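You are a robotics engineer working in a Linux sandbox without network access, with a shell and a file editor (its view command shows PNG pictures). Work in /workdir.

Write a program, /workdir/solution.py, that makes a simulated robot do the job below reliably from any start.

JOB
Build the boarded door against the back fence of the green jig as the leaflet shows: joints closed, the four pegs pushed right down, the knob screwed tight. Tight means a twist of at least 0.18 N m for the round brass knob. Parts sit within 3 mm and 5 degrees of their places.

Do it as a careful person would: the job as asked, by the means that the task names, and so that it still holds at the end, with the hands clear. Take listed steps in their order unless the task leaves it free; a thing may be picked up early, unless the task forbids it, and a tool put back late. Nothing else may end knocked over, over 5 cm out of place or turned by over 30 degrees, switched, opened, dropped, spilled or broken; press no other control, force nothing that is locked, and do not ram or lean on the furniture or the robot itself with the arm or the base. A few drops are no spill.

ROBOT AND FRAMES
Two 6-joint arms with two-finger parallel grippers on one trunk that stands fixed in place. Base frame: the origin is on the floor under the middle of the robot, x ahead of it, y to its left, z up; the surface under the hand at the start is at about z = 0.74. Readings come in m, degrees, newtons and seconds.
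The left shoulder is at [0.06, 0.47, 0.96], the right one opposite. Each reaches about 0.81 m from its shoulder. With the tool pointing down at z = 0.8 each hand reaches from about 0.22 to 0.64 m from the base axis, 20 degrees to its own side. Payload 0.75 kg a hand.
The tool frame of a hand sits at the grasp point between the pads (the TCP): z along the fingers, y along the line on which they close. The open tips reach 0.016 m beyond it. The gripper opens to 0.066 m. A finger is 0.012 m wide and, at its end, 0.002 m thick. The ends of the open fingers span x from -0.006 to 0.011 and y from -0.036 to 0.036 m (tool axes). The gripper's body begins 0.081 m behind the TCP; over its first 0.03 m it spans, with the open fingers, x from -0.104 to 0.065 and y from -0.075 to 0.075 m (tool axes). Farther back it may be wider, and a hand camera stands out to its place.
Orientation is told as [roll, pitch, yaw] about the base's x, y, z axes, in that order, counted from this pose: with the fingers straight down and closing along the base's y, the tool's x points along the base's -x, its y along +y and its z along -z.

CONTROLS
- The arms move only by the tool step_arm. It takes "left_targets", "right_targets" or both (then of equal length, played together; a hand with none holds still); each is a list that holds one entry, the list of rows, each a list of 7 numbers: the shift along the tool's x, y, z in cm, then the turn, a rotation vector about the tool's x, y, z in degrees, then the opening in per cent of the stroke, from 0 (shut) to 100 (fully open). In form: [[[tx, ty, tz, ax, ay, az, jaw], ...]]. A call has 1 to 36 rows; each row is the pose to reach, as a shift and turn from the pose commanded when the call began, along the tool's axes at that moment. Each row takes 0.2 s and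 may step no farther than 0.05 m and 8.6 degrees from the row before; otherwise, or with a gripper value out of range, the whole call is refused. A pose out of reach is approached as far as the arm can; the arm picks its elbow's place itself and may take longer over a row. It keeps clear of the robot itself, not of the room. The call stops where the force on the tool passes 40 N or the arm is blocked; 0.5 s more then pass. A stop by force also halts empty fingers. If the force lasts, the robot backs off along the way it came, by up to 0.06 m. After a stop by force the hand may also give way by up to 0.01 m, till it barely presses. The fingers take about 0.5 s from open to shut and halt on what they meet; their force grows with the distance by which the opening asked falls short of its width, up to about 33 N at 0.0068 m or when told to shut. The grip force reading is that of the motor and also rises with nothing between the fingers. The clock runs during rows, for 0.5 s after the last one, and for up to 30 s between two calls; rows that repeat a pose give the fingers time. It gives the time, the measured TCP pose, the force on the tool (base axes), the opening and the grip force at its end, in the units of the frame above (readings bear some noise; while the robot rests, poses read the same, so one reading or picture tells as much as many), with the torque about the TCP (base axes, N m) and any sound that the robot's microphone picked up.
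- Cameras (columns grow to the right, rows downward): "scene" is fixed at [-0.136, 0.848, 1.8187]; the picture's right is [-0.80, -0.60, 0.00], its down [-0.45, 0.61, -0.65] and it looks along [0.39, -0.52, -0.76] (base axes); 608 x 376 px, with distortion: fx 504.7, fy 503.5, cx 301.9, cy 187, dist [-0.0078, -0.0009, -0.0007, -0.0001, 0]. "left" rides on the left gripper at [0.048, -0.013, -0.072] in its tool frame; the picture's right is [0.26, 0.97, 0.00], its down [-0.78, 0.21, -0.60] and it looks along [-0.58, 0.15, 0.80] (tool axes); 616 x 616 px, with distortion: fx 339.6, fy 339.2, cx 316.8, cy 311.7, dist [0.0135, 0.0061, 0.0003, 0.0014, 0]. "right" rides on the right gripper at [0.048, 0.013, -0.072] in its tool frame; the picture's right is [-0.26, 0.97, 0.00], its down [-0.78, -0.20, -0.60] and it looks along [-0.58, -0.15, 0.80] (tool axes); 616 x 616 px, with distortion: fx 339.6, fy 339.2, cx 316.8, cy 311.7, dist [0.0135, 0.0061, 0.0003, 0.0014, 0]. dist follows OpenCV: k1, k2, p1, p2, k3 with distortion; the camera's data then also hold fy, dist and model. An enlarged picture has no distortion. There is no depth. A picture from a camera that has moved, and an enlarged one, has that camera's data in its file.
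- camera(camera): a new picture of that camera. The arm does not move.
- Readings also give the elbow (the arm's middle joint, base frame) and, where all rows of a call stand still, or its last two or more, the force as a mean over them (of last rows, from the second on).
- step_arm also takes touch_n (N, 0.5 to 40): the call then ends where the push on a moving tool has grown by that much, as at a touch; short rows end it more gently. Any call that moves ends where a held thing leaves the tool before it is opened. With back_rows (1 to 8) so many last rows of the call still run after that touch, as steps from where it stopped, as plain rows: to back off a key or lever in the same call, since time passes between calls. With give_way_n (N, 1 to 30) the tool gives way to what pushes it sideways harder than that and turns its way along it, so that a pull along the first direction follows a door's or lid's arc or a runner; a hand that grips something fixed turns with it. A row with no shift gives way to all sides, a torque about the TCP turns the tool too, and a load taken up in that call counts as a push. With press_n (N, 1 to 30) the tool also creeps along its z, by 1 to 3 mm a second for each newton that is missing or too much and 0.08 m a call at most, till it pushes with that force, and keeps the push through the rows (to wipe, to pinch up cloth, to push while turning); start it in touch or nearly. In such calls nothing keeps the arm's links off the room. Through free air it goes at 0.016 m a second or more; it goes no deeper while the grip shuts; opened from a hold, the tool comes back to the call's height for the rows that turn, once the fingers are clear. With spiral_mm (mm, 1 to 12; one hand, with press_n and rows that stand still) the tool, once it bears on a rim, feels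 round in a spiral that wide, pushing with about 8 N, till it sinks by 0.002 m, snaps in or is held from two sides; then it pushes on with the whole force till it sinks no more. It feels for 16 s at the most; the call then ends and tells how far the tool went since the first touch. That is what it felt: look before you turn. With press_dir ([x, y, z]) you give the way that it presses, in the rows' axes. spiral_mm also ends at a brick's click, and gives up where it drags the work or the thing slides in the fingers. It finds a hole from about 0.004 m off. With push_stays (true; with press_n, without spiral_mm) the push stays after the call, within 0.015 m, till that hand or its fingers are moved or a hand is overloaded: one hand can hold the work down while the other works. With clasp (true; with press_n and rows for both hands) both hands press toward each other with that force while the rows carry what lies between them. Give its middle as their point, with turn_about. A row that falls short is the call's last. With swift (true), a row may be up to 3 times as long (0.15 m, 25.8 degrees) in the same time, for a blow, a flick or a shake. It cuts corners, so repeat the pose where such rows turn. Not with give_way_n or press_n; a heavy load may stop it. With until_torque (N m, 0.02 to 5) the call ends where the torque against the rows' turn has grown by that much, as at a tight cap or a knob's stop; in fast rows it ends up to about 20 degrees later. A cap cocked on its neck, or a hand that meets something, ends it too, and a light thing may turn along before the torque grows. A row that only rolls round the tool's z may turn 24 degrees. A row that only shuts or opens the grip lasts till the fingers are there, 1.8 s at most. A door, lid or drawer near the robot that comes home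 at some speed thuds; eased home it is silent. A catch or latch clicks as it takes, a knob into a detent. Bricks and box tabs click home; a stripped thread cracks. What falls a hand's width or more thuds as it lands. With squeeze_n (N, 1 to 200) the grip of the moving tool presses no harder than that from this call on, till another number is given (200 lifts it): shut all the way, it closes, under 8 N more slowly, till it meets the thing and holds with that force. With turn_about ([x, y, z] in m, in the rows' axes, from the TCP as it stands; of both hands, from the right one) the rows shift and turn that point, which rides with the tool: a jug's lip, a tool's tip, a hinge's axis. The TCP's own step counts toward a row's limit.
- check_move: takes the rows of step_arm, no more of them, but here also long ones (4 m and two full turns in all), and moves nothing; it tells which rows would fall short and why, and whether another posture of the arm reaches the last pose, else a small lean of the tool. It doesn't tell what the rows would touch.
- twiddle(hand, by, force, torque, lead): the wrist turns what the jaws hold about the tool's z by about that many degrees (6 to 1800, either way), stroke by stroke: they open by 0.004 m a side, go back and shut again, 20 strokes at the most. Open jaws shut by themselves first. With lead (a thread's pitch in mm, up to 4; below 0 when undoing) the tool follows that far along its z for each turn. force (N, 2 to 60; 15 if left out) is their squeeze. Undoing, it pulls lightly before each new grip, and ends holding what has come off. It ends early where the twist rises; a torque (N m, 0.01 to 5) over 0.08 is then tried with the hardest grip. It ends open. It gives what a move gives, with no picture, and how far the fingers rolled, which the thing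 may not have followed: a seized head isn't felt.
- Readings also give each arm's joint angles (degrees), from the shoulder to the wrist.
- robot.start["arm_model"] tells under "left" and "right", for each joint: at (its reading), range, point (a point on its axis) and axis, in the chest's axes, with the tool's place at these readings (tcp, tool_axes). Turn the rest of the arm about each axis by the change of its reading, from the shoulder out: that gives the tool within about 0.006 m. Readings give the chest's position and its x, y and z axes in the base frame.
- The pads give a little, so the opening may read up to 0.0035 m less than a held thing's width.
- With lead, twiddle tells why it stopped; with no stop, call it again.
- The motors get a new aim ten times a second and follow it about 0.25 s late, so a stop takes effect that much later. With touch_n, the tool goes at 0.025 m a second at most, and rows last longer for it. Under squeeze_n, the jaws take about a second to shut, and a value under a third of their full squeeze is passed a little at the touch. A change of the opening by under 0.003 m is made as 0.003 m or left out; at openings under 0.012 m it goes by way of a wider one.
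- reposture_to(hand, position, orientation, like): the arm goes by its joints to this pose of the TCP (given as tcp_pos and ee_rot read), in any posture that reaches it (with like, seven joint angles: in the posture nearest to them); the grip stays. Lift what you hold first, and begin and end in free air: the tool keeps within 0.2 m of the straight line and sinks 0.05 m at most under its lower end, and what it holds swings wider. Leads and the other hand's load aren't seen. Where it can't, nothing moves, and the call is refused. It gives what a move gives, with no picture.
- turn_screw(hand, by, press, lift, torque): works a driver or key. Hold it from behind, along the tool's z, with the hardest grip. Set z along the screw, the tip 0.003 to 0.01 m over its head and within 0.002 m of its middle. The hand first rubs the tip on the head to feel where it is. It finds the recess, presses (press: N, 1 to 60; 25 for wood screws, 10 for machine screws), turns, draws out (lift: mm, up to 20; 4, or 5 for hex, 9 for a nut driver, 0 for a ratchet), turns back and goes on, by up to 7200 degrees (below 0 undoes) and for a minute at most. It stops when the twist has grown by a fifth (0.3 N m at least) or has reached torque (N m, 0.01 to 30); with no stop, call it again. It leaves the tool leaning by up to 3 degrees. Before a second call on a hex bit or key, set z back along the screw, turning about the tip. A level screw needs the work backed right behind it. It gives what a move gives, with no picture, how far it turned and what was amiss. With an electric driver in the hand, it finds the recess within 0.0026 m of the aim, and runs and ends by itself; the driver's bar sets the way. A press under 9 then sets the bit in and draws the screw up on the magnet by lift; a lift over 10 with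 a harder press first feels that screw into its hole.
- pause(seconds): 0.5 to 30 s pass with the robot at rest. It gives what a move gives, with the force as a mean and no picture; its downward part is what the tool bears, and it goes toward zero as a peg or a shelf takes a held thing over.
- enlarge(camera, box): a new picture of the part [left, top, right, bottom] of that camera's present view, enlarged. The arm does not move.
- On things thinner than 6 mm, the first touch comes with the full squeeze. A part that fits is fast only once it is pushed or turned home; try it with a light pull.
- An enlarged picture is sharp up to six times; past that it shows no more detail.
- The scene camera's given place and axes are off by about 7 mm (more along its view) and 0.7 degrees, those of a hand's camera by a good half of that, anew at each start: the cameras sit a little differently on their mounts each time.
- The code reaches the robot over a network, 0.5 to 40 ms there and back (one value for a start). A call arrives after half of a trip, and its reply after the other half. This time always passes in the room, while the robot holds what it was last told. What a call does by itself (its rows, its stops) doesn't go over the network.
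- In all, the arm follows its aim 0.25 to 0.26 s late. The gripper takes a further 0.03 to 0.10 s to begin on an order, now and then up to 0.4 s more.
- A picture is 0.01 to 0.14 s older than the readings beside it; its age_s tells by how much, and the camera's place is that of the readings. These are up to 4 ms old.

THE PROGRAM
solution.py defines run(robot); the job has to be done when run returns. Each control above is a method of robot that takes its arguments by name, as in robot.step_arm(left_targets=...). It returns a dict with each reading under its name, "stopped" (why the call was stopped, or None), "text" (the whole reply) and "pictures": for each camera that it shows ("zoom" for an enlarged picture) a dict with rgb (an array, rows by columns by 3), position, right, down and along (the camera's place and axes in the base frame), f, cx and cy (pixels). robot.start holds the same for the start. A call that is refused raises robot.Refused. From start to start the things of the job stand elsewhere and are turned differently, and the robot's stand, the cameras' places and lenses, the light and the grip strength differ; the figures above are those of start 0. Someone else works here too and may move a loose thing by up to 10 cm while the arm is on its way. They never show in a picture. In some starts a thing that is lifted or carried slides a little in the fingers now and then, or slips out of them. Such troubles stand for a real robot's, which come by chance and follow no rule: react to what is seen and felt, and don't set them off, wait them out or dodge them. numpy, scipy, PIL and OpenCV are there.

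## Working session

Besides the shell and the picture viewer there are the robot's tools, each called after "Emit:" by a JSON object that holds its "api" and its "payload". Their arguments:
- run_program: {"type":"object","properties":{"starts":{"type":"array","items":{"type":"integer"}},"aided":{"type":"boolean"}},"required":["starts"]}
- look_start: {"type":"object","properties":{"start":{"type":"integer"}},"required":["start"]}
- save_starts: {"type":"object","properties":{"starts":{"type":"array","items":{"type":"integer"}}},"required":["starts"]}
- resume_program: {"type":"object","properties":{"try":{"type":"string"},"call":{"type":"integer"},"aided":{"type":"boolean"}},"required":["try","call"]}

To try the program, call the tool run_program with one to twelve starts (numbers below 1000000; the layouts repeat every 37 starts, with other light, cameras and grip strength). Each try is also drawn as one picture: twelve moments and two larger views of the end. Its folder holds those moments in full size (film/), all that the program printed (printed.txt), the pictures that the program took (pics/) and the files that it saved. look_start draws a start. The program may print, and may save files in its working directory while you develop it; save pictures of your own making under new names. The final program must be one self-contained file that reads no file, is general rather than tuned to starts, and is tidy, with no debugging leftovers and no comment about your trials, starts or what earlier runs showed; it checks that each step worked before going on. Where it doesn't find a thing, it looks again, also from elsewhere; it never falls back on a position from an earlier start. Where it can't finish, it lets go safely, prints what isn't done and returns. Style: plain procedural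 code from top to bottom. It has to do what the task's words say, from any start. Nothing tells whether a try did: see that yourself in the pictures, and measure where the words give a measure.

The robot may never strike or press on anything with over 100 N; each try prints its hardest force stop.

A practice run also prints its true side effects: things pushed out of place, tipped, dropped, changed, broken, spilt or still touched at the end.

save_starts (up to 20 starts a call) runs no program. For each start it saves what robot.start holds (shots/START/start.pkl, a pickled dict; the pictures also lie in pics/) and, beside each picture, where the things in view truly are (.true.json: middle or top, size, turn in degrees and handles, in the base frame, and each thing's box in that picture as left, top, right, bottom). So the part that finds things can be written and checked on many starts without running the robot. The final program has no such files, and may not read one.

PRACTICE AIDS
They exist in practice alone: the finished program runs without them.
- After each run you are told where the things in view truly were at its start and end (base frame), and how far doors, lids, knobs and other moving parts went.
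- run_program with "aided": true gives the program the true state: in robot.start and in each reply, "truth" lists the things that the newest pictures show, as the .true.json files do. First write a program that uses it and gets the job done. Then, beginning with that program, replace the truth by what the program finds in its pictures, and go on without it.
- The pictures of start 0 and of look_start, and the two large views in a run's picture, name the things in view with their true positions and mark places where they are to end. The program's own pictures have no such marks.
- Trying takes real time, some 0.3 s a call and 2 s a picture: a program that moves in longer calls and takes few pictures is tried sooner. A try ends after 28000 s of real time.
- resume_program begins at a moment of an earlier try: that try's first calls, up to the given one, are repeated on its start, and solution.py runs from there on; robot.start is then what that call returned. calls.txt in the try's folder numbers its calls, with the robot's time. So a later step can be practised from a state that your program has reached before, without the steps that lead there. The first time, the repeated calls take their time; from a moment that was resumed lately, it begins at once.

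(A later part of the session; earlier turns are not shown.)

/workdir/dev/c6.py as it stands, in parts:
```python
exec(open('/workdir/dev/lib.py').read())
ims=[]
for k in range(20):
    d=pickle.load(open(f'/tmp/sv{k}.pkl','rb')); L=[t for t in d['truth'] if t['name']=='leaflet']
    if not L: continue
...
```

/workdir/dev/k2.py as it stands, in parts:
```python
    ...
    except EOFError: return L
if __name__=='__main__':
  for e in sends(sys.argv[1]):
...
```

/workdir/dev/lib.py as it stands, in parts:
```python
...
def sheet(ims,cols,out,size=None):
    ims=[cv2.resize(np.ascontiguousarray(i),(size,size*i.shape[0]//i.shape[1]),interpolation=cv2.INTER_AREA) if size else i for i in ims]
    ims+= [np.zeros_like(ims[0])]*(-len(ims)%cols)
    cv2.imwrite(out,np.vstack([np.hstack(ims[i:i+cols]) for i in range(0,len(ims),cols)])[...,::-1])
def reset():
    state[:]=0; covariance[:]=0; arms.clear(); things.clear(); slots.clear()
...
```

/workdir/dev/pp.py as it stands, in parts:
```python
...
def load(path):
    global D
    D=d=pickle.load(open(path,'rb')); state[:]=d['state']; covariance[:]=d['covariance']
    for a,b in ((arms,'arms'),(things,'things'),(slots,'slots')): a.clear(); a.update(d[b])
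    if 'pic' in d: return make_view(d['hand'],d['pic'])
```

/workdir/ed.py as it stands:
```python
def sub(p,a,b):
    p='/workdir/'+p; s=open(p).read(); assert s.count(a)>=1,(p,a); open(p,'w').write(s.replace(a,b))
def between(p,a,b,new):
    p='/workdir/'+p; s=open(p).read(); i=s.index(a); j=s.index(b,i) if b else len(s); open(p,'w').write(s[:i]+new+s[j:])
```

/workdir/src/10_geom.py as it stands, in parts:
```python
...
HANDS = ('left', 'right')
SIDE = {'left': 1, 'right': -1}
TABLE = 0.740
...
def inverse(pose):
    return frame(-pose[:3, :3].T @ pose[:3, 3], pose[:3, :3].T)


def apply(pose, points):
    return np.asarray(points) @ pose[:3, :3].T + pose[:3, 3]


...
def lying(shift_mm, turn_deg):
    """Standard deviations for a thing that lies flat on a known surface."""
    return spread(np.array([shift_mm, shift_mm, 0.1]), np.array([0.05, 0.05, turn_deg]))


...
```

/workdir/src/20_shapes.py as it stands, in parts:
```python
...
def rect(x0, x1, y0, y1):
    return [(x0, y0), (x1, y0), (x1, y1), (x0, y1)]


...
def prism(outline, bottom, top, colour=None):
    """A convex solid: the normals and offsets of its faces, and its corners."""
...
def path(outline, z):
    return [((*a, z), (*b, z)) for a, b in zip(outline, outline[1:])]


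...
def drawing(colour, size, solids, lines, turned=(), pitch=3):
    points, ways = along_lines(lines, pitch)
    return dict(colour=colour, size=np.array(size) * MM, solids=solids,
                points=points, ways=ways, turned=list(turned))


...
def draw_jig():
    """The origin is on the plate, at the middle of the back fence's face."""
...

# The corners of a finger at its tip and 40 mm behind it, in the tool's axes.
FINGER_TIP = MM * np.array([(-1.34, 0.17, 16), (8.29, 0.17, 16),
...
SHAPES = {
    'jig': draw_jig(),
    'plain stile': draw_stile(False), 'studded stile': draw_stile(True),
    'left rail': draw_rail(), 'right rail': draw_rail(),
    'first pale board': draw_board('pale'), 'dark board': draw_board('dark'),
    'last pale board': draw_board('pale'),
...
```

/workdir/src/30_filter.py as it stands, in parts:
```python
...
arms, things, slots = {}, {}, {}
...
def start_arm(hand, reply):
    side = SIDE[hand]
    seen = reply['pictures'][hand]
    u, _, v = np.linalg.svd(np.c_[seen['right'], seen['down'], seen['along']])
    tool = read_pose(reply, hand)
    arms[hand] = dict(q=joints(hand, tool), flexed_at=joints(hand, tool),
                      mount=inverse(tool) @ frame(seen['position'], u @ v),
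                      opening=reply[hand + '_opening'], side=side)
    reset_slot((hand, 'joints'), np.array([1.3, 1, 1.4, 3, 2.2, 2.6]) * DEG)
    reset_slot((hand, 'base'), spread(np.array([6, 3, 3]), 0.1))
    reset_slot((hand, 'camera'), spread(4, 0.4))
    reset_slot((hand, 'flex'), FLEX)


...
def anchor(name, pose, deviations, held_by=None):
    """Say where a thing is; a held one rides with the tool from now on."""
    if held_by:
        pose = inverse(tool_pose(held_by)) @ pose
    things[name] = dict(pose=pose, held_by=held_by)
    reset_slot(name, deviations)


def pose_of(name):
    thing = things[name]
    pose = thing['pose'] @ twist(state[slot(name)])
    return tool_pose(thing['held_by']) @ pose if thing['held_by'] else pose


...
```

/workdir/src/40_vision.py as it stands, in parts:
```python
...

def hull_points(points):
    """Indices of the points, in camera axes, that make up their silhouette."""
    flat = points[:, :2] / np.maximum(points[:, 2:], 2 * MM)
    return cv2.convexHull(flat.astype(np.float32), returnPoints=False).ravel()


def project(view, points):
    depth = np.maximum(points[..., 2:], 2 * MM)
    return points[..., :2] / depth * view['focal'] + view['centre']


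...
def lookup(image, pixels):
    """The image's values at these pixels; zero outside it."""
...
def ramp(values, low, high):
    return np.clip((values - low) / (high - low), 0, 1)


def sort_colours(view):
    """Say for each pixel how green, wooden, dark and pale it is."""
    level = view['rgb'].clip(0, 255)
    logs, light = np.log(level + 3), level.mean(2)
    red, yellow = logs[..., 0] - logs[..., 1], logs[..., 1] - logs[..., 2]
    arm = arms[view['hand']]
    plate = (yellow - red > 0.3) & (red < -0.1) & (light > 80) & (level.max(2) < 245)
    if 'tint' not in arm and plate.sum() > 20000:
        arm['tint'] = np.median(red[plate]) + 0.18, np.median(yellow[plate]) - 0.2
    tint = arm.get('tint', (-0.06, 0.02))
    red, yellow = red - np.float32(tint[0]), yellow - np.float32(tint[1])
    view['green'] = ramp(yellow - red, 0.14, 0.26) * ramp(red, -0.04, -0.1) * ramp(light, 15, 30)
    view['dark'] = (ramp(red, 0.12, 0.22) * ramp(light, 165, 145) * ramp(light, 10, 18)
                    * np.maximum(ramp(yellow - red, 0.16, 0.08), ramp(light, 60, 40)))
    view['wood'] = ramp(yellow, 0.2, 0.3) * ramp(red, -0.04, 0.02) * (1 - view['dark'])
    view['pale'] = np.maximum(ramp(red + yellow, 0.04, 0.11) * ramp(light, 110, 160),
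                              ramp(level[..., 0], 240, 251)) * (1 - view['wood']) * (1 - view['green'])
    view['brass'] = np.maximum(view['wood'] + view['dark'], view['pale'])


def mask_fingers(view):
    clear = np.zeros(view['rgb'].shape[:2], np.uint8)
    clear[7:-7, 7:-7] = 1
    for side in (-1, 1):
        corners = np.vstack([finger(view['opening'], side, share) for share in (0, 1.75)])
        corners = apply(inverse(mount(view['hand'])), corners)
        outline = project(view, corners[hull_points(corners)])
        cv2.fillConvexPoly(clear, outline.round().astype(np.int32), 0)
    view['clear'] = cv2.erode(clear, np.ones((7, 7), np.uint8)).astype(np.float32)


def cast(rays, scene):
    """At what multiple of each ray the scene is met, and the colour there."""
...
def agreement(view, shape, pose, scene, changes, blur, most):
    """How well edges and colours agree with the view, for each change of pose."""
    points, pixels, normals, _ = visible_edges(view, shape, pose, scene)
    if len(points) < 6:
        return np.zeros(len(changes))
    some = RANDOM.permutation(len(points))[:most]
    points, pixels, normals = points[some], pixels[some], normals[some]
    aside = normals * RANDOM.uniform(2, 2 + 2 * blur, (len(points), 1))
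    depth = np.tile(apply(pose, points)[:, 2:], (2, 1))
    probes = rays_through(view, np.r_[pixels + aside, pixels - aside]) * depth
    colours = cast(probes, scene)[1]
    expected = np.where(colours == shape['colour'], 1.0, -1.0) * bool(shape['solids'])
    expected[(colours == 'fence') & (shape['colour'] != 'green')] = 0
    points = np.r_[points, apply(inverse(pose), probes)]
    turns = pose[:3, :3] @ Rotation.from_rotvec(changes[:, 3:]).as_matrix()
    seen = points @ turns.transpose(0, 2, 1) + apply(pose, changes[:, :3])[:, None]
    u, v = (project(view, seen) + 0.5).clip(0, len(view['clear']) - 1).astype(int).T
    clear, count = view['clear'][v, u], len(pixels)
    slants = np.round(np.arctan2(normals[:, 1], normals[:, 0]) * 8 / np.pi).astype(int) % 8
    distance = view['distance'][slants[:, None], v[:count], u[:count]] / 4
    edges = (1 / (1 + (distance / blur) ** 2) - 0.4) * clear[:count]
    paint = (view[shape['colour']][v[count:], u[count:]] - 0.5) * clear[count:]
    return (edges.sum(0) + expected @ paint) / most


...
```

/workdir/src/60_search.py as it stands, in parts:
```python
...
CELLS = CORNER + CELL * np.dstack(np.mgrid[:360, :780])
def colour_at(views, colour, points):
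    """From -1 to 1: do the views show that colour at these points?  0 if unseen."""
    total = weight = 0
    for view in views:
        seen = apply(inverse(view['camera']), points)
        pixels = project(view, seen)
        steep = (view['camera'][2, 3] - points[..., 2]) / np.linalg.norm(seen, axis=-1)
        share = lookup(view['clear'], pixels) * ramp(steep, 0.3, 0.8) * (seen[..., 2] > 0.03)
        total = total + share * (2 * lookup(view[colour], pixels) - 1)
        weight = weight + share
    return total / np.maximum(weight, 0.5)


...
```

View /tmp/s.png

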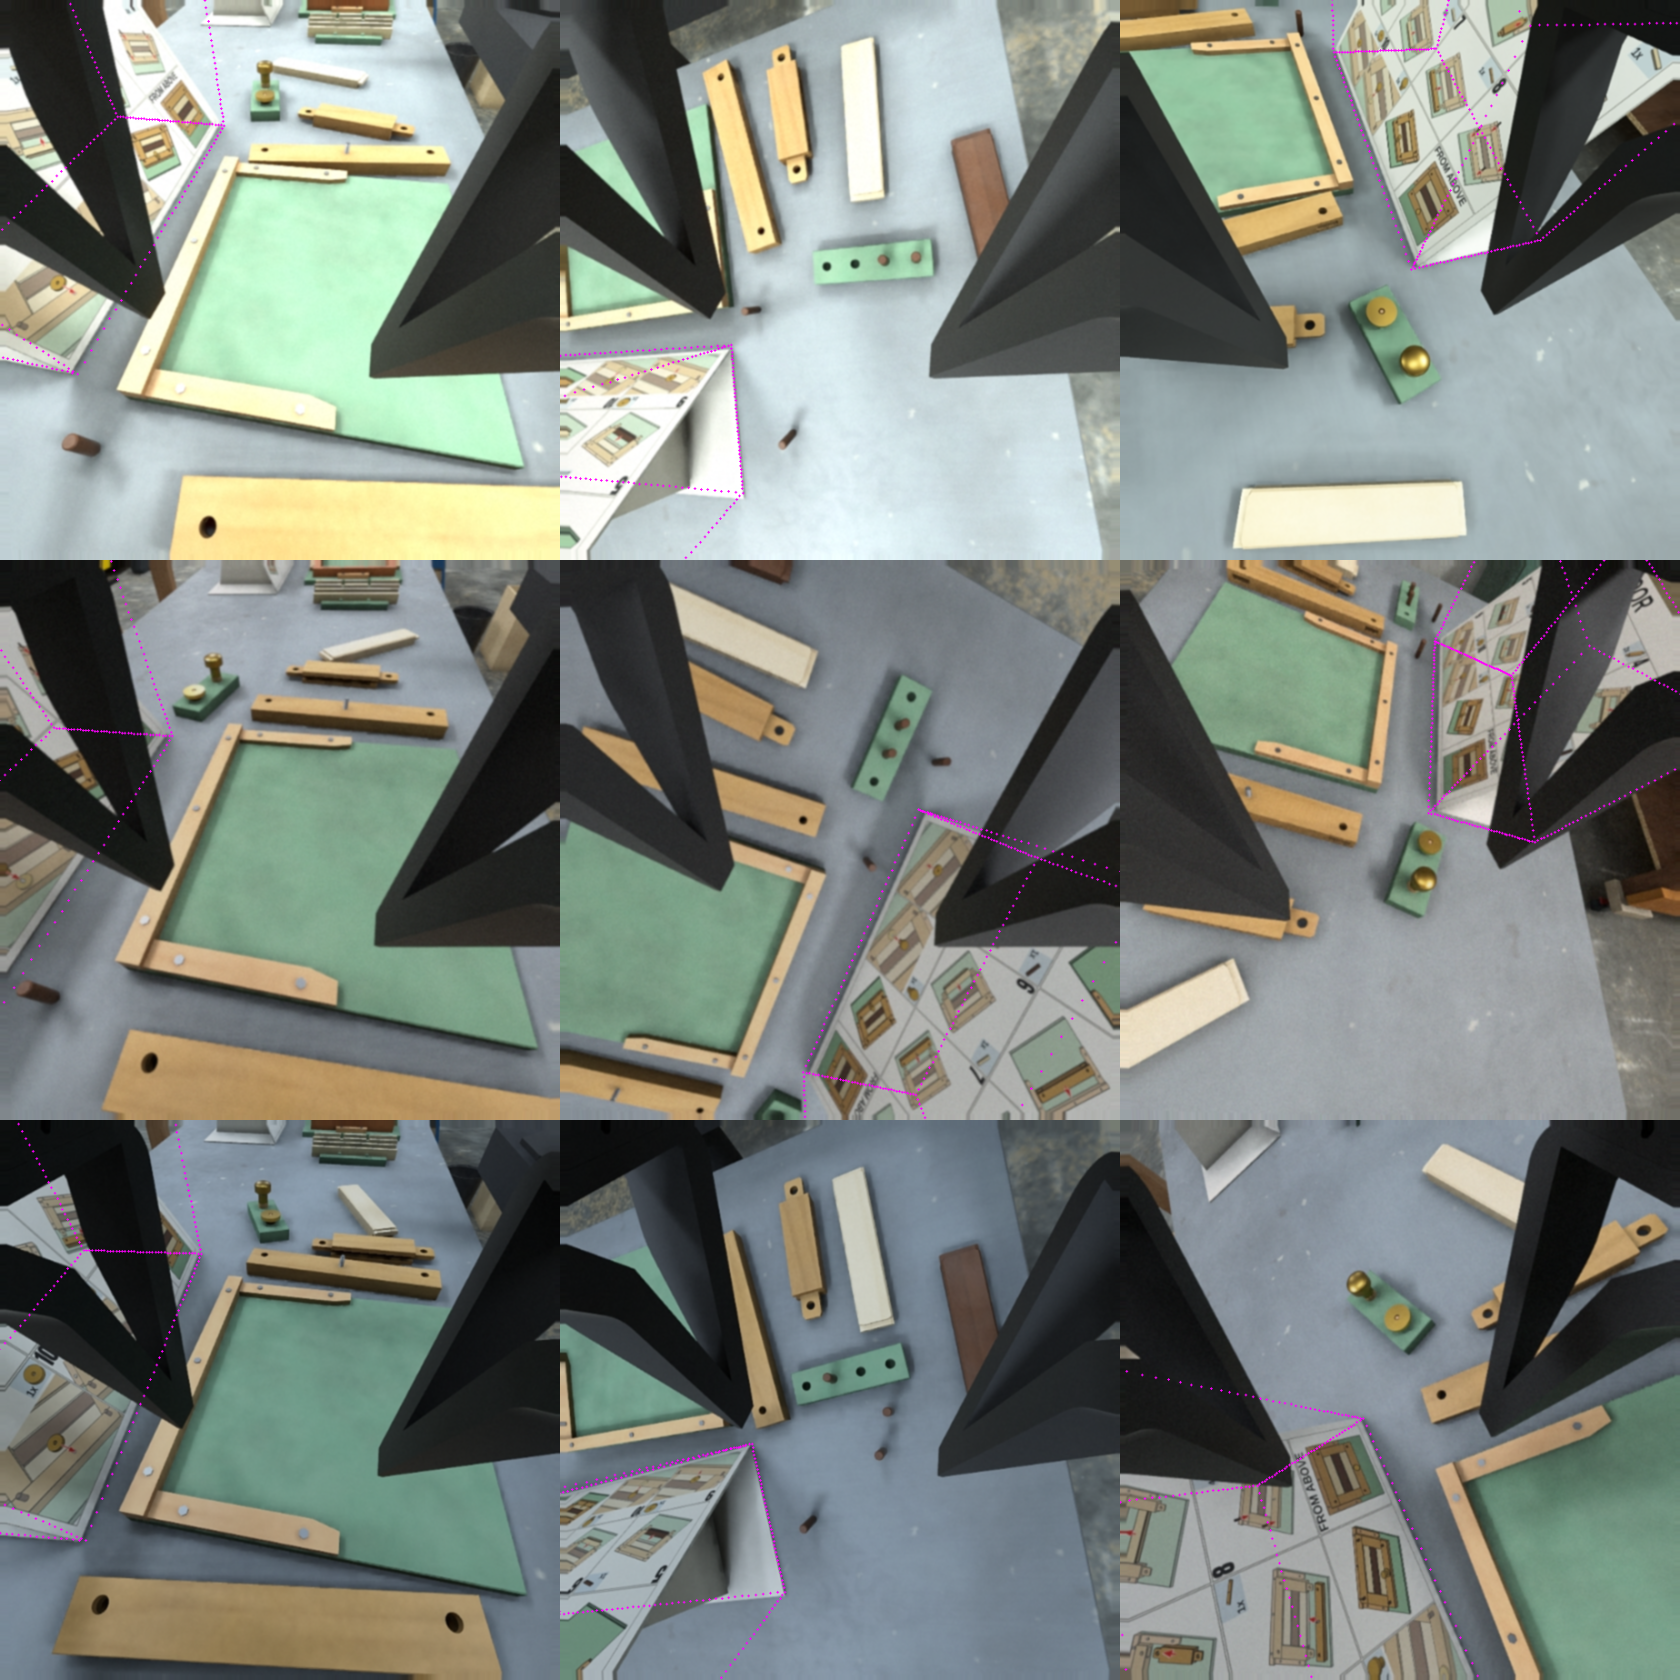

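```bash
cd /workdir; export OMP_NUM_THREADS=1; cp -r src src_bak2; python3 - <<'E'
import sys; sys.path.insert(0,'/workdir')
from ed import *
between('src/40_vision.py','def sort_colours(view):','def mask_fingers','''def table_colour(view):
    """The logarithms of the table's colour, which is the bluest one on the table."""
    arm = arms[view['hand']]
    spots = apply(inverse(view['camera']), TABLE_SPOTS)
    spots = spots[(lookup(view['clear'], project(view, spots)) > 0.9) & (spots[:, 2] > 0.05)]
    spots = spots[cast(spots, scene_in(view, things))[0] > 1]
    if len(spots) < 25:
        return arm['table'] - arm['table'].mean() + np.log(150)
    logs = np.log(lookup(view['rgb'], project(view, spots)).clip(0, 255) + 3)
    warmth = logs[:, :2].mean(1) - logs[:, 2]
    arm['table'] = np.median(logs[warmth < np.percentile(warmth, 15) + 0.07], 0)
    return arm['table']


def sort_colours(view):
    """Say for each pixel, from 0 to 255, how green, wooden, dark and pale it is."""
    level = view['rgb'].clip(0, 255)
    logs = np.log(level + 3) - table_colour(view).astype(np.float32)
    red, yellow, light = logs[..., 0] - logs[..., 1], logs[..., 1] - logs[..., 2], logs.mean(2)
    lit = ramp(level.max(2), 12, 24)
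    green = ramp(yellow - red, 0.14, 0.26) * ramp(red, -0.04, -0.1) * lit
    dark = (ramp(red, 0.12, 0.22) * ramp(light, -0.15, -0.3) * lit
            * np.maximum(ramp(yellow - red, 0.16, 0.08), ramp(light, -1, -1.4)))
    wood = ramp(yellow, 0.17, 0.27) * ramp(red, -0.04, 0.02) * (1 - dark)
    pale = ramp(light.clip(-0.3, 0.25) + 1.5 * (red + yellow), 0.12, 0.3) * ramp(light, -0.4, -0.1)
    pale = np.maximum(pale, ramp(level[..., 0], 246, 253)) * (1 - wood) * (1 - green)
    shares = dict(green=green, dark=dark, wood=wood, pale=pale, warm=np.maximum(wood + dark, pale))
    view.update({colour: np.uint8(255 * share.clip(0, 1)) for colour, share in shares.items()})


''')
sub('src/40_vision.py',"def hull_points","TABLE_SPOTS = np.array([(x, y, TABLE) for x in np.arange(0.3, 0.72, 0.02)\n                        for y in np.arange(-0.5, 0.51, 0.02)])\n\n\ndef hull_points")
sub('src/40_vision.py',"(view[shape['colour']][v[count:], u[count:]] - 0.5)","(view[shape['colour']][v[count:], u[count:]] / 255 - 0.5)")
sub('src/30_filter.py',"opening=reply[hand + '_opening'], side=side)","opening=reply[hand + '_opening'], table=np.zeros(3))")
sub('src/30_filter.py',"    side = SIDE[hand]\n","")
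sub('src/20_shapes.py',"'brass'","'warm'")
sub('src/20_shapes.py',"# The corners of a finger",'''def draw_leaflet():
    """A sheet that leans back by 27 degrees; the origin is under its lower edge."""
    wedge = prism(rect(0, 193, -210, 210), 0, 265)
    wedge['normals'] = np.r_[wedge['normals'], [(-0.891, 0, 0.454)]]
    wedge['offsets'] = np.r_[wedge['offsets'], 0]
    lines = path([(190, -210), (0, -210), (0, 210), (190, 210)], 0)
    lines += [((0, y, 0), (135, y, 265)) for y in (-210, 210)]
    return drawing('warm', (193, 420, 265), [wedge], lines, pitch=6)


# The corners of a finger''')
sub('src/20_shapes.py',"'jig': draw_jig(),","'jig': draw_jig(), 'leaflet': draw_leaflet(),")
sub('src/60_search.py',"lookup(view[colour], pixels) - 1)","lookup(view[colour], pixels) / np.float32(255) - 1)")
E
cat > dev/c7.py <<'E'
exec(open('/workdir/dev/lib.py').read())
def cached(k):
    global D
    reset(); d=pickle.load(open(f'/tmp/sv{k}.pkl','rb')); anchor('jig',d['jig'],lying(1,1))
    for h in HANDS: arms[h]=dict(table=np.zeros(3))
    for v in d['views']:
        v['rgb']=v['rgb'].astype(np.float32); v['clear']=v['clear'].astype(np.float32); sort_colours(v)
    D=d; return d['views']
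def scene_in(view,names):
    C=inverse(view['camera']); return [(SHAPES[n],C@pose_of(n)) for n in names]
if __name__=='__main__' and sys.argv[0].endswith('c7.py'):
  ims=[]
  for k in map(int,sys.argv[1:]):
    V=cached(k); cells=np.dstack([CELLS,np.full(CELLS.shape[:2],TABLE+.018)])
    c={n:(colour_at(V,n,cells)+1)/2 for n in ('wood','pale','dark','green')}
    im=sum(c[n][...,None]*np.array(x) for n,x in dict(wood=(255,150,0),pale=(120,120,255),dark=(255,0,60),green=(0,200,0)).items())
    im=np.ascontiguousarray(im.clip(0,255).astype(np.uint8)[::-1,::-1]); cv2.putText(im,str(k),(5,25),0,.8,(255,255,0),2); ims.append(im)
  sheet(ims,3,'/tmp/s.png',600)
E
python3 dev/c7.py 1 2 3 4 5 6 7 9 10 11 12 13 14 18 19
```

```text
(no output)
```

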